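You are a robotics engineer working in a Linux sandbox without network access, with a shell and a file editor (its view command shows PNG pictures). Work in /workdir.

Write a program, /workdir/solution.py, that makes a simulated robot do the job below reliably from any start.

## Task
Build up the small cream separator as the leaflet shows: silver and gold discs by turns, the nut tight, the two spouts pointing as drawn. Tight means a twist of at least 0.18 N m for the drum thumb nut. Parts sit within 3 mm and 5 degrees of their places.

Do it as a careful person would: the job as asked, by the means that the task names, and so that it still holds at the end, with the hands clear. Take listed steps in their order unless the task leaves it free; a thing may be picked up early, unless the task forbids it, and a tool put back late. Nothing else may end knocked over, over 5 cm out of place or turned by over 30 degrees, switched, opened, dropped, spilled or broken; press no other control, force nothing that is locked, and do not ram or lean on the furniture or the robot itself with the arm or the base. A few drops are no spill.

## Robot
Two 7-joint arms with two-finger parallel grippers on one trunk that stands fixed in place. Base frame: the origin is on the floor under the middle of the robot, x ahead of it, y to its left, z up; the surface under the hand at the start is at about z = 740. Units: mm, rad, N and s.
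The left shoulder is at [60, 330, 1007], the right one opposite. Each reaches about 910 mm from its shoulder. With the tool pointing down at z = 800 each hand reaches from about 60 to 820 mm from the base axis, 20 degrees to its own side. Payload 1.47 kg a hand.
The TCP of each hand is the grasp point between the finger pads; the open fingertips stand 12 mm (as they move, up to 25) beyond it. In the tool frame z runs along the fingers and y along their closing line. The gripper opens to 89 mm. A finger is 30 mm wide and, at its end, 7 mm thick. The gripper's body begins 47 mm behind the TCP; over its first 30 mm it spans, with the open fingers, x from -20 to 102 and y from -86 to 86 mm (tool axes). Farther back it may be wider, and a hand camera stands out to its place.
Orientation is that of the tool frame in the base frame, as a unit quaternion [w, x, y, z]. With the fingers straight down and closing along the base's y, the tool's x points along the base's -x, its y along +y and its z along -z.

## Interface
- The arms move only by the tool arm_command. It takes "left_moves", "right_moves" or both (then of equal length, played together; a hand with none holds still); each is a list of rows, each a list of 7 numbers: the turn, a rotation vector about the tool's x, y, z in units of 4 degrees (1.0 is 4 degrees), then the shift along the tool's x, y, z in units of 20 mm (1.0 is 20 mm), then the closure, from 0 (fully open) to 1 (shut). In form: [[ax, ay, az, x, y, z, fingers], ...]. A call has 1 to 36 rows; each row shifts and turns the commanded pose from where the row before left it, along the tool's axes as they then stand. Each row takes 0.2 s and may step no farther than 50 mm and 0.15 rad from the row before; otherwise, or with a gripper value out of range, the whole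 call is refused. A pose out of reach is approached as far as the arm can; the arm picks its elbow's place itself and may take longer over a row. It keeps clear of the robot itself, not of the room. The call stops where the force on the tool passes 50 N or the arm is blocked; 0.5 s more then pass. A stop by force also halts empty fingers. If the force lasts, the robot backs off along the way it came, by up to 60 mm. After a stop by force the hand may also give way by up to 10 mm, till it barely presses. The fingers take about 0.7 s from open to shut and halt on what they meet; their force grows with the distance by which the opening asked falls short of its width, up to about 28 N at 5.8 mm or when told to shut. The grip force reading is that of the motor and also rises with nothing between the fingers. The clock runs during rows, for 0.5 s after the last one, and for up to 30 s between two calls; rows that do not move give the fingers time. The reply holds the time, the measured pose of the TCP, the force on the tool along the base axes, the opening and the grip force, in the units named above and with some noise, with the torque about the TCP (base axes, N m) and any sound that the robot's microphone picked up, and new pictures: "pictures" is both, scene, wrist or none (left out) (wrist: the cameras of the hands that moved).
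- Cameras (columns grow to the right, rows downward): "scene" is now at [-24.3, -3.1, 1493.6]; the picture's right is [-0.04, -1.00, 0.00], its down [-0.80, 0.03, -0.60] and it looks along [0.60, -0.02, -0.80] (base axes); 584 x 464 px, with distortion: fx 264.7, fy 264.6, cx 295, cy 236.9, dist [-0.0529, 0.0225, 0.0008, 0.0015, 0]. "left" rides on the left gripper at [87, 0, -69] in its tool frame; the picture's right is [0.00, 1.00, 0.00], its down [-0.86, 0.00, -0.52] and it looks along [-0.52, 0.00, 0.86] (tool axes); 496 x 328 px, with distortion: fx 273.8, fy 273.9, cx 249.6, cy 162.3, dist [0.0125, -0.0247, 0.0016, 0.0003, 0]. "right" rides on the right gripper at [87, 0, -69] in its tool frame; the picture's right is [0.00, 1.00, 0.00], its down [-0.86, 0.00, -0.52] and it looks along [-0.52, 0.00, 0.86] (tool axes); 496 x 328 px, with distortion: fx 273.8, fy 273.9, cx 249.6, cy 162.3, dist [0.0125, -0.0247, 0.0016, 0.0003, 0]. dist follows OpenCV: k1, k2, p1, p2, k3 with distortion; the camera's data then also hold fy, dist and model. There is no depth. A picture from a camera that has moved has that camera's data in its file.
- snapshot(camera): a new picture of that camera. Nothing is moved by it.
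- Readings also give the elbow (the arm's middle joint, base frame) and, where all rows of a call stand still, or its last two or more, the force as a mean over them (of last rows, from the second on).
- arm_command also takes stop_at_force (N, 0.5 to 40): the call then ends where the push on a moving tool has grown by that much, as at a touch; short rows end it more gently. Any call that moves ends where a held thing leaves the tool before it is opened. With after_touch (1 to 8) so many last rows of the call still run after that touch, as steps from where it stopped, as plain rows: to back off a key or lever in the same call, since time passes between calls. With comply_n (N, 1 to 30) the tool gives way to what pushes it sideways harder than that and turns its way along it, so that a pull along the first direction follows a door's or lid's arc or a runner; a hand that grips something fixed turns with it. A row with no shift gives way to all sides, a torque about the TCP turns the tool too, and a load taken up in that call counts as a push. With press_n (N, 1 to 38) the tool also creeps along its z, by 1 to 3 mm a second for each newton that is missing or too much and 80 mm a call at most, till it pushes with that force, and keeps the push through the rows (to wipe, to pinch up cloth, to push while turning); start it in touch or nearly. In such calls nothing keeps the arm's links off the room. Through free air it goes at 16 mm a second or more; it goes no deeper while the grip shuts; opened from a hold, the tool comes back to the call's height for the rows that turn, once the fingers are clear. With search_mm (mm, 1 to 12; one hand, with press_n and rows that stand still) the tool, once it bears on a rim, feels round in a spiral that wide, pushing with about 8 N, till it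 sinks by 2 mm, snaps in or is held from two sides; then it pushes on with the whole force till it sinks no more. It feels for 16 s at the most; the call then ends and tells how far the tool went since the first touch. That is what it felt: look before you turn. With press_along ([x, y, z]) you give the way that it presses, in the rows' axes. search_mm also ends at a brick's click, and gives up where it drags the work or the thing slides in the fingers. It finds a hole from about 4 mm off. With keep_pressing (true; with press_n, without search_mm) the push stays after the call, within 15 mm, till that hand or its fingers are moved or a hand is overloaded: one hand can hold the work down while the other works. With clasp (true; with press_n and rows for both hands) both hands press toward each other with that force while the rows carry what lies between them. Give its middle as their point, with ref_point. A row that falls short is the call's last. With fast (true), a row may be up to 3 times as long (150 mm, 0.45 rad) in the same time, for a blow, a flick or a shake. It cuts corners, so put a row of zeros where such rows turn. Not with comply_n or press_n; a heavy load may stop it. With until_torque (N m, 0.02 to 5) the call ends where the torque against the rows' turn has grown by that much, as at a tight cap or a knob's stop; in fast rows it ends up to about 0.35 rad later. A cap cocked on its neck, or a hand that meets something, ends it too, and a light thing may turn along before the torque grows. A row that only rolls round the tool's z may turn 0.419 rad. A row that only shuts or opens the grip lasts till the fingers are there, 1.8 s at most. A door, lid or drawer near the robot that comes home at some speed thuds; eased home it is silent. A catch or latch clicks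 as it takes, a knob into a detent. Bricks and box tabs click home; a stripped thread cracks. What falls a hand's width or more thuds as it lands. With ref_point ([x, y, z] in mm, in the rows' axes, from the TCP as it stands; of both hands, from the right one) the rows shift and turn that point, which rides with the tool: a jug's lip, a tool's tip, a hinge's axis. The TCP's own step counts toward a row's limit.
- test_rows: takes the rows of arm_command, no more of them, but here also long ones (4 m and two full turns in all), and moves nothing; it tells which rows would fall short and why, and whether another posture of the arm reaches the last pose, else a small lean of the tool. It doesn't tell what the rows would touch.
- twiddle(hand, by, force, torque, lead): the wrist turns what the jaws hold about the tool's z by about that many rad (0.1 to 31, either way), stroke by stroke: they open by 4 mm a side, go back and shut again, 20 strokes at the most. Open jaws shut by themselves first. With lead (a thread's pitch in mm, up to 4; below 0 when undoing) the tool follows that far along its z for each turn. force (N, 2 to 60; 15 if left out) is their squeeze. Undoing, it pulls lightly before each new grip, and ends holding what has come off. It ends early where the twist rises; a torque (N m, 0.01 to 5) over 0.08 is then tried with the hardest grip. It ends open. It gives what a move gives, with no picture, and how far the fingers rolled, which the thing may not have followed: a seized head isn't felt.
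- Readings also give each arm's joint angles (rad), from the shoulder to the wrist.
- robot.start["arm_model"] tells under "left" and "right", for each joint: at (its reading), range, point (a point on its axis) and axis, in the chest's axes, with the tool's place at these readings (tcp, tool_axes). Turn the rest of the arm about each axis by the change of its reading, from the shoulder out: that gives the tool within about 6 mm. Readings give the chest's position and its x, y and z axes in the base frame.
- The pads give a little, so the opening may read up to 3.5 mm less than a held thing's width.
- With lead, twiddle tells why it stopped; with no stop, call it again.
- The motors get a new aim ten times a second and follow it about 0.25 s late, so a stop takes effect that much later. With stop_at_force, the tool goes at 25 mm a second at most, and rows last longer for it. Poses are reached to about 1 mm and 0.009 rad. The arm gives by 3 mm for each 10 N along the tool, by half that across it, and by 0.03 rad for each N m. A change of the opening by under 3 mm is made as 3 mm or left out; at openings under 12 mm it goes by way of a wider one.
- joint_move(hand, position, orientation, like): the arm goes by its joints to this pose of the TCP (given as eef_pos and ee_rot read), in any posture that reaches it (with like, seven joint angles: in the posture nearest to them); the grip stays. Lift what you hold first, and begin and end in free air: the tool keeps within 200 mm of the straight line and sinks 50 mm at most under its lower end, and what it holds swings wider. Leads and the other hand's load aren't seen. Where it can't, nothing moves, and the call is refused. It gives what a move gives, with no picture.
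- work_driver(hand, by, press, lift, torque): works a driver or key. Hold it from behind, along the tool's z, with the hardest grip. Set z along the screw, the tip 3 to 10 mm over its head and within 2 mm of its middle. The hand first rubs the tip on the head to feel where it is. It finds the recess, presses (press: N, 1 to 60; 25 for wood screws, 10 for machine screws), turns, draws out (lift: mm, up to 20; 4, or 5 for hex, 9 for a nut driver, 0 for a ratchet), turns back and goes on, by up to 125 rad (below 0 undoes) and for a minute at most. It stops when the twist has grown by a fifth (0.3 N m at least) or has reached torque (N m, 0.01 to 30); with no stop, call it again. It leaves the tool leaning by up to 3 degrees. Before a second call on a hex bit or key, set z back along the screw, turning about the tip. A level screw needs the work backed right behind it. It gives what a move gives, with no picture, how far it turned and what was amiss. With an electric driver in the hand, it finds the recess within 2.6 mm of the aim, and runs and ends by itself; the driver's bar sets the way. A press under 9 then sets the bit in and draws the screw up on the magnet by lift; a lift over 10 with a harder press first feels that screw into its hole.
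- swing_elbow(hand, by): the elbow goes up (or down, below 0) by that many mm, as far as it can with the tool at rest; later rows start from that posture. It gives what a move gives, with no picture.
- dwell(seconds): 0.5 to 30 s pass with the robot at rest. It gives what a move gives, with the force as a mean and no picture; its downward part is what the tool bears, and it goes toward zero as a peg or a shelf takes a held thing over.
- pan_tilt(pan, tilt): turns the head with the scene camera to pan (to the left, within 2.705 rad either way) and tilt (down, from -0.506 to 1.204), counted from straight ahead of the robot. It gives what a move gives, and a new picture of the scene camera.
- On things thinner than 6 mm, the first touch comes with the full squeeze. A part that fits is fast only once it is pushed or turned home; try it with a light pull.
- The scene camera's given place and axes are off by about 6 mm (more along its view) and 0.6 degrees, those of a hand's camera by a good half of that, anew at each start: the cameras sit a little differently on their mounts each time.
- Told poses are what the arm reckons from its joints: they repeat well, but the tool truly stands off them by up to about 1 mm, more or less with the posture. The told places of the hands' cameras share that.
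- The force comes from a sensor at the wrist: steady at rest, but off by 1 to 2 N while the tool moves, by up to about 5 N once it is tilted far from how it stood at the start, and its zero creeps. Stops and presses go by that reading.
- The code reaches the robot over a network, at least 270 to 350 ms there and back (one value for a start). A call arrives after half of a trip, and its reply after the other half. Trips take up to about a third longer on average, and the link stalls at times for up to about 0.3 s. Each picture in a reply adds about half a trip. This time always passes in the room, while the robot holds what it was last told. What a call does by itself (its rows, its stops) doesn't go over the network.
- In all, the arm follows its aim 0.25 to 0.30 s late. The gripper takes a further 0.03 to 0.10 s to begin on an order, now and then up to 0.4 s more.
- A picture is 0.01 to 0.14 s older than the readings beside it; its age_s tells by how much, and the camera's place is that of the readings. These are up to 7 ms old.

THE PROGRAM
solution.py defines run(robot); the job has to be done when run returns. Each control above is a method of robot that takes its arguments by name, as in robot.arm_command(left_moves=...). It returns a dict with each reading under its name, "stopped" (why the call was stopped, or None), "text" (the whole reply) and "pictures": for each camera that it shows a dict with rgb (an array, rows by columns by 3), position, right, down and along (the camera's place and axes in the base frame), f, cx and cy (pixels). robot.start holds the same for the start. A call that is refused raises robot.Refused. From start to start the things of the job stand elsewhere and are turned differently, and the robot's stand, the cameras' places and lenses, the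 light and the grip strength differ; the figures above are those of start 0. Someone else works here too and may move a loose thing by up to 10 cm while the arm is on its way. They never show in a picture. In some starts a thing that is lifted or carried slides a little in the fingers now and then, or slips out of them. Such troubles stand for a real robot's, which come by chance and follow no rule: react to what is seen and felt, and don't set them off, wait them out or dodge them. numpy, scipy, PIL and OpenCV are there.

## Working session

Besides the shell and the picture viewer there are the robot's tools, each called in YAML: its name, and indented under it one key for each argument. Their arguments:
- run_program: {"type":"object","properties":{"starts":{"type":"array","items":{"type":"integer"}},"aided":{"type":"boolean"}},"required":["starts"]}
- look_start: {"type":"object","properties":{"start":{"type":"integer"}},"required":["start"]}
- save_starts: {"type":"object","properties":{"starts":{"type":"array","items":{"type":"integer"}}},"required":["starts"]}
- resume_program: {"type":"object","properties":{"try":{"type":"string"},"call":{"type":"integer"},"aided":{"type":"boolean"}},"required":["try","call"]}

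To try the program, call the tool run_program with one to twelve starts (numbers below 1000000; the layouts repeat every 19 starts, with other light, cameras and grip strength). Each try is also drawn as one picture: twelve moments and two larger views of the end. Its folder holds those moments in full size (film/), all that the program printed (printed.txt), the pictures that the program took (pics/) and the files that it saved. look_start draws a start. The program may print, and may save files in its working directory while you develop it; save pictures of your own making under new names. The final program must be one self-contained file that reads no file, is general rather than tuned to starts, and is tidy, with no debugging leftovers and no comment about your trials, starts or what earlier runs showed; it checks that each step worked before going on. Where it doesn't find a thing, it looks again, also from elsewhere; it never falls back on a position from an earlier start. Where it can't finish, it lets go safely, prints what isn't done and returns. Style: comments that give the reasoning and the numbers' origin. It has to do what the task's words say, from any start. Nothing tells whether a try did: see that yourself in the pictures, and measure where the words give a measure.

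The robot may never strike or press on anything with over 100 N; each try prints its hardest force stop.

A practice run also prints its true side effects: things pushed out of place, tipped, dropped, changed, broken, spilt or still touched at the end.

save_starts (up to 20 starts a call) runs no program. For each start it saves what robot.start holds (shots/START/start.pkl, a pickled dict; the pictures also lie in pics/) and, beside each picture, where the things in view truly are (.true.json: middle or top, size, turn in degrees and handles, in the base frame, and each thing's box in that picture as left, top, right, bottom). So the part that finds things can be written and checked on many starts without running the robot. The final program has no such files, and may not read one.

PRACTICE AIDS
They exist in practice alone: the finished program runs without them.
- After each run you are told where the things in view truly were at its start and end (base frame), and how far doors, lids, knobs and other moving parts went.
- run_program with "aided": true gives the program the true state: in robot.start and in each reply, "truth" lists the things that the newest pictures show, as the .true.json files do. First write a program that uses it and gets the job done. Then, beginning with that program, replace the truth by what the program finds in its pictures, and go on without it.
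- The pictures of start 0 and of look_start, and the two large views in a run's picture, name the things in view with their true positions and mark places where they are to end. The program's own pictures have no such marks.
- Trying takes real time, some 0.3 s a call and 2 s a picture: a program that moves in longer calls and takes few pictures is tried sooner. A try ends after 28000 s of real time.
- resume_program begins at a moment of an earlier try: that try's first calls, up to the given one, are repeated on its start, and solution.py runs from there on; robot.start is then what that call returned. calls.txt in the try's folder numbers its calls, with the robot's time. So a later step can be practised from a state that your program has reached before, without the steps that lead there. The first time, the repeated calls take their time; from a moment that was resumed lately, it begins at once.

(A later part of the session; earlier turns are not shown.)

```bash
cd /workdir/dev; cat p2_motion.py; cat hook.py
```

```text
# The widest opening, and the hand camera's place and line of sight in tool axes, as the task gives them.
OPEN = 89.0
CAMERA = np.array([87.0, 0.0, -69.0])
SIGHT = np.array([-0.518, 0.0, 0.8555])
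FINGER_BALLS = 6


def between(way, step, turn):
    """Poses along the legs of `way`, at most `step` mm and `turn` degrees apart, without the first."""
    poses = []
    for start, end in zip(way[:-1], way[1:]):
        change = end - start
        count = int(np.ceil(max(np.linalg.norm(change[:3]) / step, abs(change[3:]).sum() / turn, 1e-6)))
        poses.extend(start + change * (k + 1) / count for k in range(count))
    return np.array(poses)


def hand_balls(gap):
    """Balls (x, y, z, radius in tool axes) that cover the hand; the first FINGER_BALLS are its fingers."""
    tip, half = finger_reach(gap), gap / 2
    pairs = [(10, half + 3.5, tip - 5, 6), (-10, half + 3.5, tip - 5, 6), (0, half + 6, tip - 22, 15),
             (0, half + 8, tip - 45, 14), *((x, 40 + 0.42 * gap, -45 - 0.27 * gap, 15) for x in (-10, 10)),
             (0, 27, -72, 29), (0, 18, -115, 38), (-48, 7, -88, 11), (-48, 7, -107, 11), (0, 46, -168, 12),
             (93, 6, -83, 23)]
    singles = [(0, 0, -72, 28), (0, 0, -160, 44), (0, 0, -205, 45), (0, 0, -250, 52), (60, 0, -105, 10)]
    return np.array([(x, side * y, z, r) for x, y, z, r in pairs for side in (-1, 1)] + singles, float)


class Hand:
    """One arm: where it can go, and the calls that move it."""

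    def __init__(self, link, name):
        self.link, self.name = link, name
        self.side = 1 if name == "left" else -1
        start = link.robot.start
        self.shoulder = (np.array(start["chest position"], float)
                         + np.array(start["arm_model"][name]["point"][0]) @ np.array(start["chest axes"]))
        self.mount = np.zeros(6)
        self.opening, self.load, self.transfer = OPEN, None, None
        self.aim = self.pose()

    def read(self, what):
        return np.array(self.link.last[f"{self.name}_{what}"], float)

    def pose(self):
        point = self.read("eef_pos")
        axes = Rotation.from_quat(np.roll(self.read("ee_rot"), -1)).as_matrix()
        return pose_of(point, axes, self.outward(point) + self.side * np.degrees(self.read("joint angles")[6]))

    def gap(self):
        return float(self.read("finger_gap"))

    def outward(self, point):
        """The heading straight away from the shoulder, where the last joint is in mid range."""
        return bearing(point[..., :3] - self.shoulder)

    def posture(self, poses):
        """Wrist, elbow, the wrist's bend and the last joint's turn, with the elbow up.

        From arm_model: the wrist lies 247 mm behind the TCP and 76 mm off the
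        tool's axis, the upper arm is 298 mm long, the forearm 351 mm, and the
        forearm's own axis dips by 12.75 degrees from that line.
        """
        axes = tool_axes(poses)
        along, behind = axes[..., 2], poses[:, :3] - 247 * axes[..., 2]
        forearm = unit(behind - self.shoulder)
        for _ in range(3):
            across = forearm - along * (forearm * along).sum(1, keepdims=True)
            wrists = behind - 76 * unit(across)
            span = wrists - self.shoulder
            length = np.clip(np.linalg.norm(span, axis=1), 100, 648)
            dip = (np.arcsin(unit(span)[:, 2])
                   - np.arccos((length ** 2 + 351 ** 2 - 298 ** 2) / (2 * 351 * length)))[:, None]
            level = toward(bearing(span))
            elbows = wrists - 351 * (level * np.cos(dip) + UP * np.sin(dip))
            forearm = level * np.cos(dip - 0.2225) + UP * np.sin(dip - 0.2225)
        bend = np.arctan2((forearm * unit(across)).sum(1), (forearm * along).sum(1))
        turn = np.arccos(np.clip((unit(across) * axes[..., 0]).sum(1), -1, 1))
        return wrists, elbows, np.degrees(bend), np.degrees(turn)

    def slack(self, poses, bent=14.5):
        """How many mm of reach are left; negative where a pose is not to be used.

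        Shoulder to wrist spans 180 to 648 mm and the last joint 175 degrees each
        way. The ends are shunned, and so are the trunk, the other shoulder and the
        far side of the table, where the other arm waits. A straight wrist may flip
        over, so it has to stay `bent` by some degrees; None lets it pass through.
        """
        wrists, _, bend, turn = self.posture(poses)
        span = np.linalg.norm(wrists - self.shoulder, axis=1)
        middles, radii = self.balls(poses, 60)
        trunk = np.hypot(middles[..., 0], np.maximum(abs(middles[..., 1]) - 150, 0)) - radii
        other = np.linalg.norm(middles - self.shoulder * [1, -1, 1], axis=2) - radii
        limits = [640 - span, span - 235, 3 * (150 - abs(poses[:, 3] - self.outward(poses))),
                  380 + self.side * poses[:, 1], trunk[:, :-3].min(1) - 80, other.min(1) - 130]
        if bent is not None:
            limits += [3 * (150 - turn), 3.4 * (bend - bent), 3 * (135 - bend)]
        return np.minimum.reduce(limits)

    def balls(self, poses, gap):
        """Middles and radii of balls that cover the hand and the forearm."""
        local = hand_balls(gap)
        middles = poses[:, None, :3] + np.einsum("nij,kj->nki", tool_axes(poses), local[:, :3])
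        wrists, elbows = self.posture(poses)[:2]
        forearm = wrists[:, None] + (elbows - wrists)[:, None] * np.array([0, 0.2, 0.4, 0.6])[:, None]
        return np.concatenate([middles, forearm], 1), np.r_[local[:, 3], np.full(4, 55.0)]

    def blot_out(self, view):
        """Strike this whole arm, as it now stands, out of the head camera's picture."""
        middles, radii = self.balls(self.pose()[None], self.gap())
        limbs = np.linspace([middles[0, -4], self.shoulder], self.read("elbow"), 8).reshape(-1, 3)
        for middle, radius in zip([*middles[0], *limbs], [*radii, *[55] * len(limbs)]):
            pixel = np.round(view.project(middle)).astype(int).tolist()
            cv2.circle(view.clear, pixel, int((radius + 10) / view.scale(middle)), 0, -1)

    def command(self, poses, **options):
        """Send rows through these poses. True if nothing stopped them or kept them short."""
        closure = float(np.clip(1 - self.opening / OPEN, 0, 1))
        chain = np.vstack([self.aim, poses])
        axes = tool_axes(chain)
        turns = Rotation.from_matrix(axes[:-1].transpose(0, 2, 1) @ axes[1:]).as_rotvec(degrees=True)
        shifts = np.einsum("nji,nj->ni", axes[:-1], np.diff(chain[:, :3], axis=0))
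        rows = np.c_[turns / 4, shifts / 20, np.full(len(turns), closure)].tolist()
        for first in range(0, len(rows), 36):
            now = {key: value for key, value in options.items() if key != "pictures" or first + 36 >= len(rows)}
            reply = self.link.call("arm_command", **{f"{self.name}_moves": rows[first:first + 36]}, **now)
            if reply["stopped"] or "out of reach" in reply["text"]:
                self.aim = self.pose()
                return False
        # The joints stick by up to half a millimetre, so a reading corrects the aim only in part.
        drift = self.pose() - chain[-1]
        drift[3] = wrap(drift[3])
        self.aim = chain[-1] + (drift if "press_n" in options or "comply_n" in options else 0.25 * drift)
        return True

    def move(self, *way, step=35.0, settle=2, **options):
        """Go through these poses. Still rows at the end let the arm catch up with its aim."""
        poses = between([self.aim, *way], step, 7.5)
        return self.command(np.vstack([poses] + [poses[-1]] * settle), **options)

    def must_move(self, *way, **options):
        if not self.move(*way, **options):
            raise Trouble(f"the {self.name} hand stopped short ({self.link.last['stopped'] or 'out of reach'})")

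    def set_opening(self, opening, **options):
        self.opening = float(np.clip(opening, 0, OPEN))
        self.command(np.array([self.aim] * 2), **options)

    def holding(self):
        """Whether the fingers still stand on a part, short of the opening asked."""
        return self.load is not None and self.gap() > self.opening + 2.5

    def carried(self, pose):
        """The held part, were the tool at this pose."""
        axes = tool_axes(pose)
        yaw = None if self.load.yaw is None else wrap(self.load.yaw + pose[3])
        return Body(self.load.kind, pose[:3] + axes @ self.load.foot, axes @ self.load.axes, yaw, self.load.swell)

    def hold(self, body, pose):
        """Note that this body rides with the tool, which stands at this pose."""
        axes = tool_axes(pose)
        yaw = None if body.yaw is None else body.yaw - pose[3]
        self.load = Body(body.kind, (body.foot - pose[:3]) @ axes, axes.T @ body.axes, yaw, body.swell)

    def view(self):
        """What the hand's camera sees: the last reply's picture if there is one, else a new one."""
        pictures = self.link.last.get("pictures") or {}
        if self.name not in pictures:
            pictures = self.link.call("snapshot", camera=self.name)["pictures"]
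        return View(pictures[self.name], self.mount, self.pose(), self.gap())

    def sighting(self, point, distance, heading, lean):
        """The pose whose camera looks straight at a point from this far."""
        pose = np.r_[0, 0, 0, heading, lean, 0.0]
        pose[:3] = point - tool_axes(pose) @ (CAMERA + distance * SIGHT)
        return pose

    def home(self):
        """Beside the work and 300 mm over the table, out of the other arm's way."""
        return np.r_[self.shoulder[:2] + (280, self.side * 230), TABLE + 330, self.side * 40, 0, 0]

    def at_home(self):
        return np.linalg.norm(self.aim[:3] - self.home()[:3]) < 30

    def wound_up(self, far=90):
        """Whether the arm has drifted far from the elbow-up posture on which all reach is reckoned."""
        joints = np.degrees(self.read("joint angles"))
        strayed = np.linalg.norm(self.read("elbow") - self.posture(self.aim[None])[1][0])
        swung = abs(joints[0] + self.side * self.outward(self.aim))
        return strayed > far or swung > 75 or abs(joints[4]) > 100 or joints[5] < 0

    def unwind(self):
        """Go home by the joints, into the posture with the elbow up and the last joint centred."""
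        pose = self.home()
        angle = -self.side * np.radians(self.outward(pose))
        quaternion = np.roll(Rotation.from_matrix(tool_axes(pose)).as_quat(), 1)
        # The robot's search for a way may fail once and succeed the next time.
        self.link.call("joint_move", 4, hand=self.name, position=pose[:3].tolist(), orientation=quaternion.tolist(),
                       like=[angle, 0.0, 0.0, 2.0, 0.0, 1.2, 0.0])
        self.aim = self.pose()


class Link:
    """The robot, and the newest of each of its readings."""

    def __init__(self, robot):
        self.robot, self.last = robot, dict(robot.start)

    def call(self, control, tries=1, **arguments):
        try:
            reply = getattr(self.robot, control)(**arguments)
        except self.robot.Refused as refusal:
            if tries > 1:
                return self.call(control, tries - 1, **arguments)
            raise Trouble(f"{control} was refused ({refusal})") from refusal
        self.last = {**self.last, "pictures": {}, **reply}
        return reply


# ---- development wrapper ----
import pickle, traceback, time, random
LOG = []
TAG = [""]
DBG = open("dbg.txt", "w")
STATES = {}
JOB = []
INJECT = 0.0
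STATE = None
PREP = []
#CONFIG
class Spy:
    def __init__(s, robot):
        s._r = robot; s.start = robot.start; s.Refused = robot.Refused; s.n = 0; s.done = set()
        s.rnd = random.Random(str(robot.start["right_eef_pos"]) + str(INJECT))
    def __getattr__(s, name):
        def f(**k):
            slip = False
            if INJECT and name == "arm_command" and TAG[0] == "hover":
                key = [a for a in k if a.endswith("_moves")][0]; job = JOB[0]; hand = job.hands[key[0] == "r"]
                if hand.load and len(job.room.stack) not in s.done:
                    s.done.add(len(job.room.stack))
                    if s.rnd.random() < INJECT:
                        rows = [list(r) for r in k[key][:s.rnd.randint(2, min(len(k[key]), 16))]]
                        rows[-1][6] = max(0, 1 - (hand.gap() + 8) / 89); slip = True
                        k = {key: rows}; dbg("INJECT", hand.load.kind, len(rows))
            r = getattr(s._r, name)(**k); s.n += 1
            if slip:
                r = dict(r); r["stopped"] = "injected slip"; hand.opening = 89 * (1 - rows[-1][6])
            rec = {a: b for a, b in r.items() if a != "pictures"}
            rec["pictures"] = {c: {a: (cv2.imencode(".png", b)[1] if a == "rgb" else b) for a, b in p.items()} for c, p in (r.get("pictures") or {}).items()}
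            LOG.append(dict(n=s.n, call=name, args=k, rep=rec, tag=TAG[0]))
            if "out of reach" in r["text"]:
                dbg("  SHORT", [l[:230] for l in r["text"].split("\n") if "out of reach" in l])
            odd = [l for l in r["text"].split("\n") if not l.startswith(("left", "right", "chest", "head pan", "time_s", "fingers rolled", "strokes", "picture", "taken")) and "as much as was asked" not in l]
            if odd: dbg("  TEXT", name, [l[:200] for l in odd])
            return r
        return f
def dbg(*a):
    print(f"[{len(LOG)}]", *[np.round(v, 2) if isinstance(v, (np.ndarray, float, np.floating)) else v for v in a], file=DBG, flush=True)
np.set_printoptions(suppress=True, linewidth=200)
def _b(b): return (b.kind, b.foot.tolist(), np.array(b.axes).tolist(), None if b.yaw is None else float(b.yaw))
def dump(job):
    r = job.room; L = lambda v: [np.array(x).tolist() for x in v]
    return dict(mounts=L(h.mount for h in job.hands), centres=L(job.centres[h] for h in job.hands), stack=[_b(b) for b in r.stack], loose=[_b(b) for b in r.loose],
                pegs=L(r.pegs), leaflet=L(r.leaflet), ground=L(job.ground), hints=L(job.hints), fallen=sorted(job.fallen), tight=job.nut_tight,
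                bearer=job.bearer and job.bearer.name, start={k: job.link.robot.start[k] for k in ("chest position", "chest axes", "arm_model")},
                last={k: v for k, v in job.link.last.items() if k.startswith(("left_", "right_"))}, opening=[h.opening for h in job.hands])
def restore(robot, s):
    robot.start = {**s["last"], **robot.start, **s["start"]}
    job = Job(robot); r = job.room; A = lambda v: [np.array(x) for x in v]; B = lambda v: [Body(k, f, np.array(a), y) for k, f, a, y in v]
    for h, m, c, o in zip(job.hands, A(s["mounts"]), A(s["centres"]), s["opening"]): h.mount = m; job.centres[h] = c; h.opening = o
    r.stack, r.loose, r.pegs, r.leaflet, job.fallen = B(s["stack"]), B(s["loose"]), A(s["pegs"]), tuple(A(s["leaflet"])), set(s["fallen"]) if isinstance(s.get("fallen"), list) else set()
    job.ground, job.hints, job.nut_tight = A(s["ground"]), A(s["hints"]), s["tight"]
    job.bearer = {h.name: h for h in job.hands}.get(s["bearer"])
    return job
_install, _init = Job.install, Job.__init__
def install(self, kind, seat):
    STATES[len(LOG)] = dump(self); _install(self, kind, seat)
def init(self, robot):
    _init(self, robot); JOB[:] = [self]
Job.install, Job.__init__ = install, init
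_run = run
Grip.rolls = False
def prep(job, kind, lean, end, up, nth=0):
    """take a part with this lean, and let it go with the lean `end` at a free place"""
    body = [b for b in job.room.loose if b.kind == kind and b.tip_angle() < 1 and (kind not in ON_PEGS or b.foot[2] > 750)][nth]; grip = GRIPS[kind]; best = (np.inf,)
    P = job.room.free_places(body, job.ground, body.shape.radius + 45)[:60]
    for hand in job.hands:
        picks = grip.poses(body.foot, hand.outward(body.foot) + np.arange(-140.0, 141, 10), lean, 1)
        a = pose_costs(job.room, hand, picks, 65, grip.opening, [body], 1)
        spots = np.array([(*p[:2], TABLE + up, hand.outward(p) + t, end, 0) for p in P for t in range(-135, 136, 15)])
        b = pose_costs(job.room, hand, spots, 60, grip.opening, [Body(kind, P[0])], 3)
        best = min(best, (a.min() + b.min(), hand, picks[a.argmin()], spots[b.argmin()]), key=lambda v: v[0])
    if len(best) < 2: dbg("no prep"); return
    _, hand, pick, spot = best
    t = Transfer(hand, grip, body, pick, Body(kind, np.r_[spot[:2], TABLE]), spot, 60, 0)
    job.grasp(t); job.stand_up(t); job.search()
_pts = Job.plan_to_stand
def pts(self, body, seat, least):
    t = _pts(self, body, seat, least)
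    if t and PREP and t.grip is FLAT_GRIP: t.cost -= 1000
    return t
Job.plan_to_stand = pts
def _dev(robot):
    if STATE: job = restore(robot, STATE)
    else:
        job = Job(robot); job.persist(job.find_stand); job.persist(job.survey)
    if STATE: job.fallen.update(job.missing())
    for item in PREP: job.persist(prep, job, *item)
    for kind, seat in STEPS[len(job.room.stack) - 1:][:COUNT]:
        if not job.persist(job.install, kind, seat):
            dbg("GAVE UP", kind); print("gave up", kind)
            if kind not in ("silver", "gold", "top", "nut", "float"): break
            job.room.stack.append(job.target(None, kind, seat))
            while True:
                try: job.missing(); break
                except ValueError: job.room.loose.remove([b for b in job.room.loose if b.kind == kind][-1])
def run(robot):
    global print
    try:
        if INJECT:
            import builtins
            print = lambda *a, **k: builtins.print(*a, **k) if k or not a[0].startswith("Trouble") else None
        (_dev if INJECT or STATE or PREP else _run)(Spy(robot))
    except Exception:
        dbg(traceback.format_exc()); print(traceback.format_exc()[-200:])
    finally:
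        pickle.dump(LOG, open("log.pkl", "wb")); pickle.dump(STATES, open("states.pkl", "wb"))
        print("calls", len(LOG), "cpu", round(time.process_time(), 1))
```

```bash
cd /workdir/dev; cat p3_room.py
```

```text
def apart(middles, radii, cylinders):
    """For each pose (first axis), the least distance between its balls and upright cylinders."""
    x, y, radius, top = cylinders.T
    beside = np.hypot(middles[..., 0, None] - x, middles[..., 1, None] - y) - radius
    above = middles[..., 2, None] - top
    distance = np.where((beside > 0) & (above > 0), np.hypot(beside, above), np.maximum(beside, above))
    return (distance.min(2) - radii).min(1)


class Room:
    """What stands on the table, and the ways past it."""

    def __init__(self, hands):
        self.hands = hands
        self.stack, self.loose, self.pegs = [], [], []
        self.leaflet = self.latest = None
        self.rim_turn, self.failed, self.nut_axis = 0.0, [], UP

    def cylinders(self, without=()):
        """Everything but these bodies.

        A missing part may stand anywhere, so the table then counts as full to the
        tank's height, and the stack as bearing the part that was last brought to it.
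        """
        bodies = self.stack + self.loose
        lacking = len(bodies) + sum(hand.load is not None for hand in self.hands) <= len(STEPS)
        bodies += [self.latest] if lacking and self.latest else []
        found = [footprint(body) for body in bodies if body not in without]
        found += [[(*peg[:2], 7, TABLE + 41), (*peg[:2], 56, BOARD)] for peg in self.pegs
                  if not any(np.linalg.norm(body.foot - peg) < 8 for body in without)]
        return np.vstack(found + [(600, 0, 2000, TABLE + 112 if lacking else 0)])

    def off_axis(self, point):
        return np.linalg.norm(point[:2] - self.stack[0].foot[:2])

    def axis_of(self, body):
        """Where a part's upper end points. The nut's ends look alike, so it goes by what was last known, else up."""
        axis = body.axes[:, 2]
        return -axis if body.kind == "nut" and axis @ (self.nut_axis + 0.3 * UP) < 0 else axis

    def off_leaflet(self, points):
        """From these points to the leaning sheet or what is behind it, less 25 mm for the head camera's error."""
        middle, angle = self.leaflet
        back, along, up = np.moveaxis((points - middle) @ np.array([toward(angle), toward(angle + 90), UP]).T, -1, 0)
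        return np.linalg.norm(np.maximum([0.454 * up - 0.891 * back, abs(along) - 210, up - 265], 0), axis=0) - 25

    def clearance(self, hand, poses, gap, near=(), load=None):
        """The least distance from the hand to anything, for each pose. The fingers may be at the bodies `near`."""
        middles, radii = hand.balls(poses, gap)
        body, fingers = slice(FINGER_BALLS, None), slice(FINGER_BALLS)
        others = everything = self.cylinders([one for one in near if one.tip_angle() > 20])
        if near:
            # What the last of them lies on is no more in the fingers' way than the table is.
            others = self.cylinders(near)
            others[others[:, 3] < near[-1].lowest() + 2.5, 3] = 0
        distances = [apart(middles[:, body], radii[body], everything) + 5,
                     (middles[:, body, 2] - radii[body]).min(1) - TABLE,
                     apart(middles[:, fingers], radii[fingers], others),
                     (self.off_leaflet(middles) - radii).min(1)]
        if not near:
            distances.append((middles[:, fingers, 2] - radii[fingers]).min(1) - TABLE)
        if load is not None:
            feet = poses[:, :3] + tool_axes(poses) @ load.foot
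            distances += [apart(feet[:, None], 0, others + [0, 0, load.shape.radius, 0]),
                          self.off_leaflet(feet) - load.shape.radius]
            if load.kind in TROUGHS:
                trough = feet[:, None] + toward(load.yaw + poses[:, 3])[:, None] * np.array([70, 90, 110])[:, None]
                distances += [apart(trough + 18 * UP, 14, others), self.off_leaflet(trough).min(1) - 14]
        return np.minimum.reduce(distances)

    def note_peg(self, place):
        self.pegs = [peg for peg in self.pegs if np.linalg.norm(peg - place) > 40] + [place.copy()]

    def by_pegs(self, point):
        """Whether a point is on or at the pegs' board, whose corners lie 65 mm from the nearest peg."""
        return any(np.linalg.norm(point - peg) < 90 for peg in self.pegs)

    def free_pegs(self):
        return [peg for peg in self.pegs if all(np.linalg.norm(peg - body.foot) > 50 for body in self.loose)]

    def free_places(self, body, ground, room):
        """Places on the table with this much room round them, the nearest to a body first.

        Any point midway between two places where things have stood (`ground`) is sure to be on the table.
        """
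        middles = (np.array(ground)[:, None, :2] + np.array(ground)[:, :2]).reshape(-1, 2) / 2
        middles = np.unique(np.round(middles / 20) * 20, axis=0)
        middles = np.c_[middles, np.full(len(middles), TABLE)]
        free = np.minimum(apart(middles[:, None] - 100 * UP, 0, self.cylinders([body])[:-1]), self.off_leaflet(middles))
        return sorted(middles[free > room], key=lambda place: np.linalg.norm(place - body.foot))

    def low_ways(self, start, goal, load):
        """Ways for a held part that rise only beside the goal, the safest first.

        Should the part slip, a short fall on the bare table leaves it upright,
        while a fall on another part makes it tumble.
        """
        back, ways = bearing(start - goal), []
        others = self.cylinders()[:-1] + [0, 0, load.shape.radius, 0]
        for up, angle, beside, bend in product((0, 25, 60, 100), (0, 40, -40, 80, -80), (90, 135),
                                               (0, 80, -80, 160, -160)):
            first, high = raised(start, up), goal + np.r_[(load.shape.radius + beside) * toward(back + angle), 0, 0, 0]
            low = np.r_[high[:2], min(first[2], high[2]), high[3:]]
            ways.append([start, first, (first + low) / 2 + np.r_[bend * toward(back + 90), 0, 0, 0], low, high, goal])

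        def risk(way):
            feet = between(way, 15, 90)
            feet = feet[:, :3] + tool_axes(feet) @ load.foot
            over = apart((feet * [1, 1, 0])[:, None], 0, others) < 0
            return (0.3 + np.minimum(feet[:, 2] - TABLE, 90) / 90 + 3 * over).sum()

        return sorted(ways, key=risk)

    @staticmethod
    def short_ways(hand, start, goal):
        """Ways up, across and down, the shortest first."""
        rises, middle = (0, 30, 60, 100, 150, 210, 280), (start + goal) / 2
        inward = np.r_[-toward(hand.outward(middle)), 0, 0, 0]
        stops = [[]] + [[raised(middle, up) + back * inward] for up in (60, 160, 260) for back in (-90, 0, 110)]
        if hand.load is None:
            stops += [[raised(middle * [1, 1, 1, 1, 0, 0], up)] for up in (0, 100)]
        ways = [[start, raised(start, up), *stop, raised(goal, down), goal]
                for up, down, stop in product(rises, rises, stops)]
        return sorted(ways, key=lambda way: np.linalg.norm(np.diff(way, axis=0)[:, :3], axis=1).sum() + 20 * len(way))

    def route(self, hand, start, goal, gap, load=None):
        """The best way that is in reach and keeps 18 mm off everything, or at need 8 mm; or None."""
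        ends, tested = np.array([start, goal]), {}
        room = self.clearance(hand, ends, gap, load=load)
        least = {bent: min(0, hand.slack(ends, bent).min() - 1) for bent in (5, None)}

        def free(a, b, margin, bent):
            key = (a.tobytes(), b.tobytes(), margin, bent)
            if key not in tested:
                poses = between([a, b], 20, 10)
                tested[key] = (hand.slack(poses, bent).min() >= least[bent]
                               and self.clearance(hand, poses, gap, load=load).min() >= margin)
            return tested[key]

        ways = self.short_ways(hand, start, goal)
        if load is not None and self.off_axis(goal) < 80 < self.off_axis(start):
            ways = self.low_ways(start, goal, load) + ways
        for across, bent in ((18, 5), (18, None), (8, None)):
            for way in ways:
                # Only a leg straight up or down may pass as near to things as its end does.
                margins = [min(room[0] - 2, 0)] + [across] * (len(way) - 3)
                margins.append(min(room[1] - 2, 0 if np.allclose(way[-2][:2], goal[:2]) else across))
                if all(free(a, b, margin, bent) for a, b, margin in zip(way[:-1], way[1:], margins)):
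                    return way[1:]
        return None


# From this far over its grip the open fingers clear a part, and the camera shows all of it.
LOOK_RISE = 65


class Grip:
    """How a kind of part is held (mm, degrees).

    width: between the pads. spare: how much wider they come down. low: the
    lowest finger corner over the part's foot. depth: how far behind the
    fingertips the part's axis crosses the pads. aside: from that axis to the
    TCP, for a wall that is pinched. lean: the most that the tool may lean.
    """

    def __init__(self, width, spare, low, depth, lean, aside=0.0):
        self.width, self.opening, self.low, self.depth = width, min(width + spare, OPEN), low, depth
        self.lean, self.aside, self.rise = lean, aside, LOOK_RISE

    def height(self, lean):
        """The height of the held point over the foot, and how far toward the pad's low corner it lies."""
        back, angle = -6 * np.clip(lean / 15, -1, 1), np.radians(abs(lean))
        return self.low + self.depth * np.cos(angle) + (15 - abs(back)) * np.sin(angle), back

    def poses(self, foot, headings, lean, side):
        height, back = self.height(lean)
        poses = np.zeros((len(headings), 6))
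        poses[:, 3], poses[:, 4] = headings, lean
        held = [back, side * self.aside, finger_reach(self.width) - self.depth]
        poses[:, :3] = foot + height * UP - tool_axes(poses) @ held
        return poses


# The widths are those of the shapes above; the leans are as far as the hand stays clear of the part itself.
DISC_GRIP = Grip(56, 18, -7, 5, 40)
GRIPS = {
    "base": Grip(14, 26, 44, 12, 48),
    "silver": DISC_GRIP,
    "gold": DISC_GRIP,
    "top": Grip(22.4, 24, 17.5, 6, 32),
    "hood": Grip(67.6, 21, 16, 8, 40),
    "nut": Grip(26.4, 22, 3, 5, 40),
    "milk": Grip(5, 13, 24, 8, 32, 54.3),
    "cream": Grip(5, 13, 24, 8, 32, 54.3),
    "chamber": Grip(5, 13, 29, 8, 32, 54.3),
    "float": Grip(13.6, 22, 12.5, 6, 32),
    "tank": Grip(23.6, 30, 83, 10, 52),
}
# A disc that lies on the table offers only its 1.5 mm rim to the very fingertips.
FLAT_GRIP = Grip(56, 8, 1, 0.8, 0)
LEANS = (0, 8, 16, 24, 32, 40, 46, 52, -8, -16, -24)


def grip_for(body):
    return FLAT_GRIP if GRIPS[body.kind] is DISC_GRIP and body.foot[2] < PEG_SHOULDER - 4 else GRIPS[body.kind]


class Transfer:
    """One hand's way to take a part with a grip and to set it down at a target, over which it first rises by `lift`."""

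    def __init__(self, hand, grip, body, pick, target, place, lift, cost):
        self.hand, self.grip, self.body, self.pick = hand, grip, body, pick
        self.target, self.place, self.lift, self.cost = target, place, lift, cost


def pose_costs(room, hand, poses, rise, gap, near, least):
    """How awkward it is to come down to each pose; infinite if it is out of reach or within `least` mm of a thing."""
    slack = np.minimum(hand.slack(poses), hand.slack(raised(poses, rise)))
    costs, good = np.full(len(poses), np.inf), slack > 3
    if good.any():
        clear = np.minimum.reduce([room.clearance(hand, raised(poses[good], up), gap, near) for up in (0, 30)])
        costs[good] = np.where(clear > least, 0.08 * abs(poses[good, 3] - hand.outward(poses[good]))
                               + 0.04 * np.maximum(-hand.side * poses[good, 1], 0)
                               - 0.25 * np.minimum(slack[good], 35) - 2.0 * np.minimum(clear, 10), np.inf)
    # Each failure makes poses like it dearer, so that the next try goes about it differently.
    for pose in room.failed:
        costs += 8 * (abs(poses - pose) < [40, 40, 40, 25, 12, 90]).all(1)
    return costs


def plan_transfer(room, hand, body, target, lift, upright, least):
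    """This hand's ways to take a standing part to the place of `target`, the easiest for each lean.

    The tool keeps its lean, so the part stays upright. If the target has a yaw,
    the part has to end at it, give or take the turns after which it repeats.
    """
    grip = grip_for(body)
    stack = room.stack + [body] if room.off_axis(target.foot) < 20 else [target]
    source = room.stack + [body] if room.off_axis(body.foot) < 60 else [body]
    headings = hand.outward(body.foot) + np.arange(-140.0, 141, 10)
    if grip is FLAT_GRIP:
        headings += wrap(room.rim_turn - headings, 30)
    ends, allowed = hand.outward(target.foot) + np.arange(-140.0, 141, 10), True
    if target.yaw is not None:
        turn = target.yaw - body.yaw
        ends += wrap(headings[0] + turn - ends[0], 10)
        allowed = abs(wrap(ends - headings[:, None] - turn, PERIODS[body.kind])) < 1
    leans = [lean for lean in LEANS if abs(lean) <= (0 if upright else grip.lean)]
    for lean, side in product(leans, (-1, 1) if grip.aside else (0,)):
        picks, places = grip.poses(body.foot, headings, lean, side), grip.poses(target.foot, ends, lean, side)
        first = pose_costs(room, hand, picks, grip.rise, grip.opening, source, least)
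        # The camera should see the part past its neighbours.
        eyes = picks[:, :3] + tool_axes(picks) @ CAMERA
        sight = np.linspace(eyes, np.tile(body.at(body.shape.height), (len(eyes), 1)), 7, axis=1)
        first += 30 * (apart(sight, 6, room.cylinders(source)) < 0)
        if body.kind in TROUGHS:
            first[abs(wrap(headings + 90 * side - body.yaw)) < 40] = np.inf
        if np.isfinite(first).any():
            total = first[:, None] + pose_costs(room, hand, places, lift, grip.width + 12, stack, least)
            total = np.where(allowed, total + 0.02 * abs(ends - headings[:, None]) + max(0.6 * lean, -lean), np.inf)
            i, j = np.unravel_index(total.argmin(), total.shape)
            if np.isfinite(total[i, j]):
                yield Transfer(hand, grip, body, picks[i], target, places[j], lift, total[i, j])


class Pinch:
    """A grip across a part's widest circle, which lies `height` over its foot, for a part that lies anyhow."""

    aside = 0.0

    def __init__(self, width, height, rise=LOOK_RISE):
        self.width, self.height, self.opening, self.rise = width, height, min(width + 18, OPEN), rise
        # A part that is pinched at its very foot can be rolled further on that edge, turning between the pads.
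        self.rolls = height < 1

    def poses(self, body, headings, leans, twist):
        """Tool poses at these angles, then twisted about the part's axis; and how deep the pads take the circle.

        That is up to 8 mm, as far as the fingers' low corner stays 1.5 mm over the floor.
        """
        centre, angles = body.at(self.height), np.c_[np.zeros((len(leans), 3)), headings, leans, 0 * leans]
        axes = Rotation.from_rotvec(twist * body.axes[:, 2], degrees=True).as_matrix() @ tool_axes(angles)
        back = 6 * np.clip(axes[:, 2, 0] / -0.25, -1, 1)
        corner = abs(axes[:, 2, 0]) * (15 - abs(back)) + abs(axes[:, 2, 1]) * (self.opening / 2 + 7)
        depths = np.minimum((centre[2] - corner - body.lowest() - 1.5) / np.maximum(-axes[:, 2, 2], 0.01), 8)
        points = centre - np.einsum("nij,nj->ni", axes, np.c_[back, 0 * back, finger_reach(self.width) - depths])
        return np.array([pose_of(*one) for one in zip(points, axes, headings)]), depths


DISC_PINCH = Pinch(56, 0.75)
PINCHES = {"base": Pinch(67.6, 3.5), "silver": DISC_PINCH, "gold": DISC_PINCH, "top": Pinch(56.6, 0.75),
           "hood": Pinch(67.6, 16), "nut": Pinch(26.4, 6.5), "float": Pinch(49.2, 5)}
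# A nut that stands on an end is pinched near the upper one, where the fingers have room to lean far.
# A hand that leans so far sees it only from a lesser height.
END_PINCH = Pinch(26.4, 11, 40)
# A disc that is rolled down to this tilt falls onto its foot, as it topples only at 73 degrees.
ROLLED = 38.0


def pinch_for(body):
    return END_PINCH if body.kind == "nut" and body.tip_angle() < 20 else PINCHES[body.kind]


def pinch_picks(room, hand, body, headings, leans, least):
    """For each heading and lean, the cost and the pose of the best pinch of a fallen part."""
    pinch = pinch_for(body)
    near = room.stack + [body] if room.off_axis(body.at(pinch.height)) < 60 else [body]
    best, picks = np.full(len(leans), np.inf), np.zeros((len(leans), 6))
    for twist in (0,) if abs(body.axes[2, 2]) > 0.99 else (0, 18, -18, 35, -35):
        poses, depths = pinch.poses(body, headings, leans, twist)
        costs = pose_costs(room, hand, poses, pinch.rise, pinch.opening, near, least)
        costs += 4 * (8 - depths) + 0.3 * abs(twist)
        better = (costs < best) & (depths > 1.5)
        best[better], picks[better] = costs[better], poses[better]
    return best, picks


def pinch_releases(room, hand, kind, places, leans):
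    """Costs and poses for letting go, by place, heading and lean: as low as leaves the hand 6 mm over the table."""
    pinch = PINCHES[kind]
    spots = np.array([(*place, hand.outward(place) + turn, lean, 0)
                      for place in places for turn in range(-180, 180, 15) for lean in leans])
    balls = hand_balls(pinch.opening)
    spots[:, 2] += 6 + (balls[:, 3] - tool_axes(spots)[:, 2] @ balls[:, :3].T).max(1)
    ahead = np.c_[toward(spots[:, 3]), 0 * spots[:, :3]]
    # Rolling a disc on its edge takes the hand up to 22 mm ahead or back.
    ends = [raised(spots + far * ahead, abs(far) / 2) for far in ((-22, 0, 22) if pinch.rolls else (0,))]
    costs = np.maximum.reduce([pose_costs(room, hand, poses, 60, pinch.opening, [Body(kind, places[0])], 4.0)
                               for poses in ends])
    return costs.reshape(len(places), -1, len(leans)), spots.reshape(len(places), -1, len(leans), 6)


def plan_righting(room, hand, body, places, least):
    """This hand's ways to swing a fallen part about its level diameter and to let it go nearly upright.

    From there it rocks onto its foot. Where the hand has no room for the swing,
    the part is just laid where the hand could lean over it by 60 degrees.
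    """
    pinch, shape, axis = pinch_for(body), body.shape, room.axis_of(body)
    centre, leans = body.at(pinch.height), np.arange(-60.0, 86, 5)
    turns = np.arange(0.0, 360, 15) if abs(axis[2]) > 0.99 else bearing(axis) + np.array([0, 180])
    headings, tilts = np.array(list(product(hand.outward(centre) + wrap(turns - hand.outward(centre)), leans))).T
    first, picks = pinch_picks(room, hand, body, headings, tilts, least)
    if not np.isfinite(first).any():
        return
    second, spots = pinch_releases(room, hand, body.kind, places, leans)
    roomy = second[..., list(leans).index(60)]
    hull = (shape.hull - pinch.height * UP) * (axis @ body.axes[:, 2])
    topples = np.degrees(np.arctan2(shape.radius, shape.height / 2))
    for index in np.nonzero(np.isfinite(first))[0]:
        pick, cost, tilt = picks[index], first[index], tilts[index]
        tip = np.degrees(np.arctan2(axis @ toward(headings[index]), axis[2]))
        over = (centre - pick[:3]) @ tool_axes(pick)
        for number, lean in enumerate(leans):
            costs, left = second[..., number], wrap(tip - lean + tilt)
            if lean == tilt and abs(left) > topples - 10:
                costs = costs + 300 + (roomy if tip < 0 or abs(tip) > 170 else np.roll(roomy, 12, axis=1))
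            elif abs(left) > (95 if pinch.rolls else max(topples - 10, abs(tip) - 90)):
                continue
            place = spots[..., number, :].reshape(-1, 6)[costs.argmin()]
            last = np.radians(min(abs(left), ROLLED) if pinch.rolls and abs(left) <= 95 else left)
            lowest = (hull @ [np.sin(last), 0, np.cos(last)]).min()
            drop = max(place[2] + tool_axes(place)[2] @ over + lowest - TABLE, 0)
            total = (cost + costs.min() + max(abs(left) - 12, 0.2 * abs(left)) + 0.15 * (abs(tilt) + abs(lean))
                     + (4.0 if pinch.rolls else 0.8) * drop)
            if np.isfinite(total):
                yield Transfer(hand, pinch, body, pick, Body(body.kind, np.r_[place[:2], TABLE]), place, 60, total)
```

```bash
cd /workdir/dev; cat p4_look.py
```

```text
# From 450 mm a hand's camera takes in 800 by 540 mm, so these views cover all that the arms can reach.
SURVEY = {"left": [(400, 280), (760, 270)], "right": [(420, -150), (460, -520), (720, -470), (760, -120)]}
# How often a step is begun anew before it is given up.
TRIES = 6


class Lookout:
    """Moves the hands about, and keeps track of where things are."""

    def __init__(self, robot):
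        self.link = Link(robot)
        self.hands = [Hand(self.link, "left"), Hand(self.link, "right")]
        self.room = Room(self.hands)
        self.centres = {}
        self.hints, self.ground, self.doubted, self.fallen = [], [], [], set()

    def travel(self, hand, goal, **options):
        way = self.room.route(hand, hand.aim, goal, max(hand.gap(), hand.opening), hand.load)
        if way is None:
            raise Trouble(f"there is no free way for the {hand.name} hand")
        hand.must_move(*way, **options)

    def park(self, hand):
        try:
            if not hand.at_home():
                self.travel(hand, hand.home())
        except Trouble:
            # Where rows fall short, the joints still find a way. It may dip by 50 mm, so the hand first rises.
            clear = self.room.cylinders()[:, 3].max() + 80
            for inward in (0, 80):
                if hand.aim[2] < clear:
                    nearer = hand.aim[:3] - inward * toward(hand.outward(hand.aim))
                    hand.move(np.r_[nearer[:2], clear + 20, hand.aim[3:]])
            if hand.aim[2] < clear or hand.load:
                raise
        if hand.wound_up() or not hand.at_home():
            hand.unwind()

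    def go(self, hand, goal):
        """Move there past everything, once the other arm is out of the way, and take a picture."""
        self.park(self.hands[hand is self.hands[0]])
        if hand.load is None and hand.wound_up(160):
            self.park(hand)
        self.travel(hand, goal, pictures="wrist")
        return hand.view()

    def look_at(self, hand, point, distance, lean=31, swing=0):
        """A picture of a point from the clear pose nearest to the wanted one; None if the hand gets to no such pose.

        At a lean of 31 degrees the camera looks straight down.
        """
        choices = [(abs(tilt - lean) + 0.3 * abs(turn - swing) + 60 * abs(far - 1),
                    hand.sighting(point, far * distance, hand.outward(point) + turn, tilt))
                   for tilt in (0, 10, 20, 31, 40, 50) for turn in range(-120, 121, 20) for far in (0.85, 1, 1.2)]
        poses = np.array([pose for _, pose in sorted(choices, key=lambda choice: choice[0])])
        poses = poses[hand.slack(poses) > 12]
        if len(poses):
            poses = poses[self.room.clearance(hand, poses, max(hand.gap(), hand.opening)) > 22]
        if not len(poses):
            return None
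        eyes, points = poses[:, :3] + tool_axes(poses) @ CAMERA, np.tile(point, (len(poses), 1))
        hidden = np.any([body.hides(points, eyes) for body in self.room.stack + self.room.loose], 0)
        try:
            return self.go(hand, poses[hidden.argmin()])
        except Trouble:
            dbg("  no look")
            self.park(hand)
            return None

    def nearest_hand(self, point):
        return min(self.hands, key=lambda hand: np.linalg.norm(point - hand.shoulder))

    def find_stand(self):
        """Clear the head camera's view, and find the stand and the leaflet with it."""
        for hand in self.hands:
            hand.unwind()
        TAG[0] = "scene"
        stand = None
        for pan, tilt in ((-0.1, 0.92), (0.3, 0.85), (-0.5, 0.85), (0.0, 0.7), (0.1, 1.1)):
            view = View(self.link.call("pan_tilt", pan=pan, tilt=tilt)["pictures"]["scene"])
            stands = [body for body in detect(view, ["stand"]) if body.merit > 0.55]
            stand = stand or max(stands, key=lambda body: body.merit, default=None)
            self.room.leaflet = self.room.leaflet or find_leaflet(view)
            dbg("scene", stand and stand.foot, stand and stand.merit, self.room.leaflet)
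            if stand and self.room.leaflet:
                self.room.stack = [stand]
                return
        raise Trouble("the stand and the leaflet were not found")

    def set_camera(self, hand):
        """Calibrate a hand's camera on the stand. Returns the views taken, the one from afar first."""
        TAG[0] = "cal"
        hand.opening = 0
        far = self.look_at(hand, self.room.stack[0].at(60), 400)
        if far is None:
            raise Trouble(f"the {hand.name} hand can't look at the stand")
        stand = Body("stand", locate(far, self.room.stack[0], grid(40, 1.5), STANDING).foot)
        views = [self.look_at(hand, stand.at(105), 180, lean, swing)
                 for lean, swing in ((40, -60), (0, -80), (0, 0), (40, 0), (40, 60), (0, 80))]
        views = [view for view in views if view]
        mount, stand, quality = calibrate(views, stand) if len(views) > 3 else (None, None, 0)
        dbg("cal", hand.name, len(views), mount[:3], np.degrees(mount[3:]), stand.foot, quality)
        if quality < 0.55:
            raise Trouble(f"the {hand.name} camera could not be set by the stand")
        hand.mount = mount
        far.remount(mount)
        # Each arm keeps its own measure of the stand, which has that arm's errors in it.
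        self.centres[hand] = self.room.stack[0].foot = stand.foot
        return [far, *views]

    def survey(self):
        """Calibrate both cameras, and find the crank and the parts."""
        wide, close = [], []
        for hand in self.hands[::-1]:
            views = self.set_camera(hand)
            close += views
            TAG[0] = "survey"
            wide += views[:1] + [self.look_at(hand, np.r_[spot, TABLE], 450) for spot in SURVEY[hand.name]]
        self.room.stack[0].yaw = crank_direction(close, self.room.stack[0])
        dbg("crank", self.room.stack[0].yaw)
        self.take_stock([view for view in wide if view])
        self.search()

    def wanted(self):
        return [kind for kind, _ in STEPS[len(self.room.stack) - 1:]]

    def missing(self):
        kinds = self.wanted()
        for body in self.room.loose:
            kinds.remove(body.kind)
        return kinds

    def take_stock(self, views):
        """Add the missing parts that these pictures show: large ones first, and no two in one place."""
        found = []
        for view in views:
            for body in detect(view, [kind for kind in SHAPES if kind in set(self.missing()) - self.fallen]):
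                if body.kind in TROUGHS:
                    body.yaw = trough_direction(view, body)
                if body.kind not in TROUGHS or body.yaw is not None:
                    found.append(body)
        for body in sorted(found, key=lambda body: (list(SHAPES).index(body.kind), -body.merit)):
            if (body.merit > 0.62 and body.kind in self.missing()
                    and not any(overlap(body, other) for other in self.room.loose + self.room.stack[:1])):
                self.room.loose.append(body)
                dbg("  stock", body.kind, np.round(body.foot), body.merit)
                self.ground.append(body.foot)
                if body.foot[2] > TABLE + 10:
                    self.room.note_peg(body.foot)

    def lose(self, body):
        """A part is not where it was; it will be looked for round that place first."""
        self.room.loose.remove(body)
        self.hints.append(body.foot)

    def tall_parts(self):
        """The loose parts that reach up to where a hand's body passes when its fingers are at the table."""
        return [body for body in self.room.loose if body.shape.height > 35]

    def lose_round(self, point):
        """After an unforeseen touch at this point, the tall parts round it are looked for anew."""
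        for body in self.tall_parts():
            if np.linalg.norm((body.foot - point)[:2]) < 300:
                self.lose(body)

    def measure(self, hand, view, guess, floor):
        """A part that lies anyhow near a guess, by this picture and two more from other sides; or None."""
        TAG[0] = "measure"
        swing = view.tool[3] - hand.outward(guess.middle())
        views = [self.look_at(hand, guess.middle(), 280, 0, wrap(swing + turn)) for turn in (120, -120)]
        views = [view] + [other for other in views if other]
        body = triangulate(views, guess, floor, self.neighbours(guess))
        dbg("  measure", body.kind, body.middle(), "tip", body.tip_angle(), "low", body.lowest() - TABLE, body.merit)
        if len(views) < 2 or body.merit < 0.65 or body.lowest() < TABLE - 6:
            return None
        # It may be a part that is known already, or a piece of a trough or of the crank.
        for other in self.room.loose + self.room.stack:
            if other.shape is body.shape and np.linalg.norm(body.middle() - other.middle()) < 12:
                return None
            if len(appendages(other)) and apart(body.middle()[None, None], 0, appendages(other)) < -2:
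                return None
        if body.kind == "nut" and body.tip_angle() > 90:
            body = Body("nut", body.at(body.shape.height), body.axes * [1, -1, -1])
        # Views that are nearly alike tell the height poorly, but with nothing near it a part can only be on the table.
        alone = apart((body.middle() - 200 * UP)[None, None], 0, self.room.cylinders()[:-1])[0] > body.shape.radius + 10
        rest = TABLE if alone else min((TABLE, BOARD, PEG_SHOULDER), key=lambda level: abs(level - body.lowest()))
        if alone or abs(rest - body.lowest()) < 4:
            body = Body(body.kind, body.foot, np.eye(3) if body.tip_angle() < 5 else body.axes)
            body.foot[2] += rest - body.lowest()
        if body.kind in TROUGHS:
            yaws = [yaw for view in views if (yaw := trough_direction(view, body)) is not None]
            body.yaw = yaws[0] if yaws else None
        return None if body.kind in TROUGHS and body.yaw is None else body

    def may_lie_at(self, point, tried):
        return (self.room.off_leaflet(point) > 0 and min(np.linalg.norm(point - place) for place in self.ground) < 300
                and all(np.linalg.norm((point - place)[:2]) > 25 for place in tried))

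    def on_table(self, view, point):
        """Whether the mat or the pegs' board is round this point, and not the floor beyond the table's edge."""
        round_it = np.r_[point[:2], TABLE] + 75 * toward(np.arange(0.0, 360, 10))
        round_it = round_it[view.shows(round_it, self.room.stack + self.room.loose)]
        return (len(round_it) < 6 or self.room.by_pegs(point)
                or tinted("mat", view.sample(view.rgb, view.project(round_it)[None])).mean() > 0.4)

    def find_fallen(self, hand, view, tried):
        """Add a missing part that this picture shows in any attitude, on the table or in the stand's cup."""
        for kind in sorted(set(self.missing()) & self.fallen):
            known = self.room.stack + self.room.loose
            guesses = [(body, body.middle(), TABLE) for body in detect(view, [kind])
                       if not any(overlap(body, other) for other in known)]
            for floor in (TABLE, CUP):
                points = [point for point in strays(view, kind, known, floor) if self.may_lie_at(point, tried)
                          and (self.on_table(view, point) if floor == TABLE else self.room.off_axis(point) < 60)]
                for point in points[:3]:
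                    blockers = self.neighbours(Body(kind, point))
                    guesses += [(guess, point, floor) for guess in tumbled(view, kind, point, floor, blockers)[:1]]
            dbg("  strays", kind, [(np.round(p).tolist(), round(float(g.merit), 2)) for g, p, f in guesses])
            # A peg's wood is much like brass, so what lies on the mat comes first.
            guesses.sort(key=lambda guess: 0.2 * (kind == "nut" and self.room.by_pegs(guess[1])) - guess[0].merit)
            for guess, point, floor in guesses[:2]:
                if guess.merit > 0.58 and self.may_lie_at(point, tried):
                    tried.append(point)
                    body = self.measure(hand, view, guess, floor)
                    if body:
                        self.room.loose.append(body)
                        break

    def search(self):
        """Look until no part is missing: round the hinted places, then all over the table from new sides."""
        spots = [np.r_[x, y, TABLE] for y in (300, 30, -240, -510) for x in (380, 700)]
        looks = [(np.r_[hint[:2], TABLE], swing) for swing in (0, 80, -80) for hint in self.hints]
        tried, self.doubted = self.doubted, []
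        for point, swing in looks + [(spot, swing) for swing in (60, -60) for spot in spots]:
            if not self.missing():
                break
            TAG[0] = "search"
            dbg("search", self.missing(), point, swing)
            hand = self.nearest_hand(point)
            hand.opening = 0
            view = self.look_at(hand, point, 360, swing=swing)
            if view:
                self.take_stock([view])
                self.find_fallen(hand, view, tried)
        # What was not found standing may have fallen over.
        self.fallen.update(self.missing())
        self.hints = self.hints[-3:] if self.missing() else []

    def neighbours(self, body):
        return [other for other in self.room.loose + self.room.stack
                if other is not body and np.linalg.norm(other.foot[:2] - body.foot[:2]) < 220]

    def confirm(self, view, body):
        """The body as this close picture shows it, within 8 mm of where it was."""
        blockers = self.neighbours(body)
        seen = locate(view, body, grid(8, 1), STANDING if body.tip_angle() < 1 else TIPPED, blockers,
                      pivot=body.shape.height / 2)
        dbg(TAG[0], body.kind, seen.foot - body.foot, seen.merit, colouring(view, seen, blockers))
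        if seen.merit < 0.5 or colouring(view, seen, blockers) < 0.5:
            self.lose(body)
            raise Trouble(f"the {NAMES[body.kind]} is not where it was")
        return seen

    def check_neighbours(self, view, body):
        """Someone may have moved a part that this picture should show, perhaps into the hand's way."""
        for other in self.neighbours(body):
            blockers = self.neighbours(other)
            if other in self.room.loose and visible_outline(view, other, blockers)[3] > 0.7:
                seen = locate(view, other, grid(8, 1), STANDING, blockers, tries=2)
                if seen.merit < 0.7: dbg("  neighbour", other.kind, seen.merit, colouring(view, seen, blockers))
                if seen.merit < 0.4:
                    self.lose(other)
                    raise Trouble(f"the {NAMES[other.kind]} is not where it was")

    def glance(self):
        view = View(self.link.call("snapshot", camera="scene")["pictures"]["scene"])
        for hand in self.hands:
            hand.blot_out(view)
        for body in self.tall_parts():
            blockers = self.neighbours(body)
            seen = locate(view, body, grid(15, 1.5), STANDING, blockers)
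            dbg("  glance", body.kind, seen.foot - body.foot, seen.merit, visible_outline(view, body, blockers)[3], colouring(view, seen, blockers))

    def read_socket(self, base):
        """Look at the drum base from the side to learn how its socket is turned."""
        TAG[0] = "marks"
        for hand in sorted(self.hands, key=lambda hand: np.linalg.norm(base.foot - hand.shoulder)):
            for angle in (90, -90, 180, 0):
                view = self.look_at(hand, base.at(40) + 100 * toward(hand.outward(base.foot) + angle), 200, 20)
                if view is None or visible_outline(view, base, self.neighbours(base))[3] < 0.5:
                    continue
                yaw, plainness = socket_direction(view, self.confirm(view, base), self.neighbours(base))
                dbg("marks", yaw, plainness)
                if plainness > 0.09:
                    base.yaw = yaw
                    return
        raise Trouble("the drum base's marks were not seen")
```

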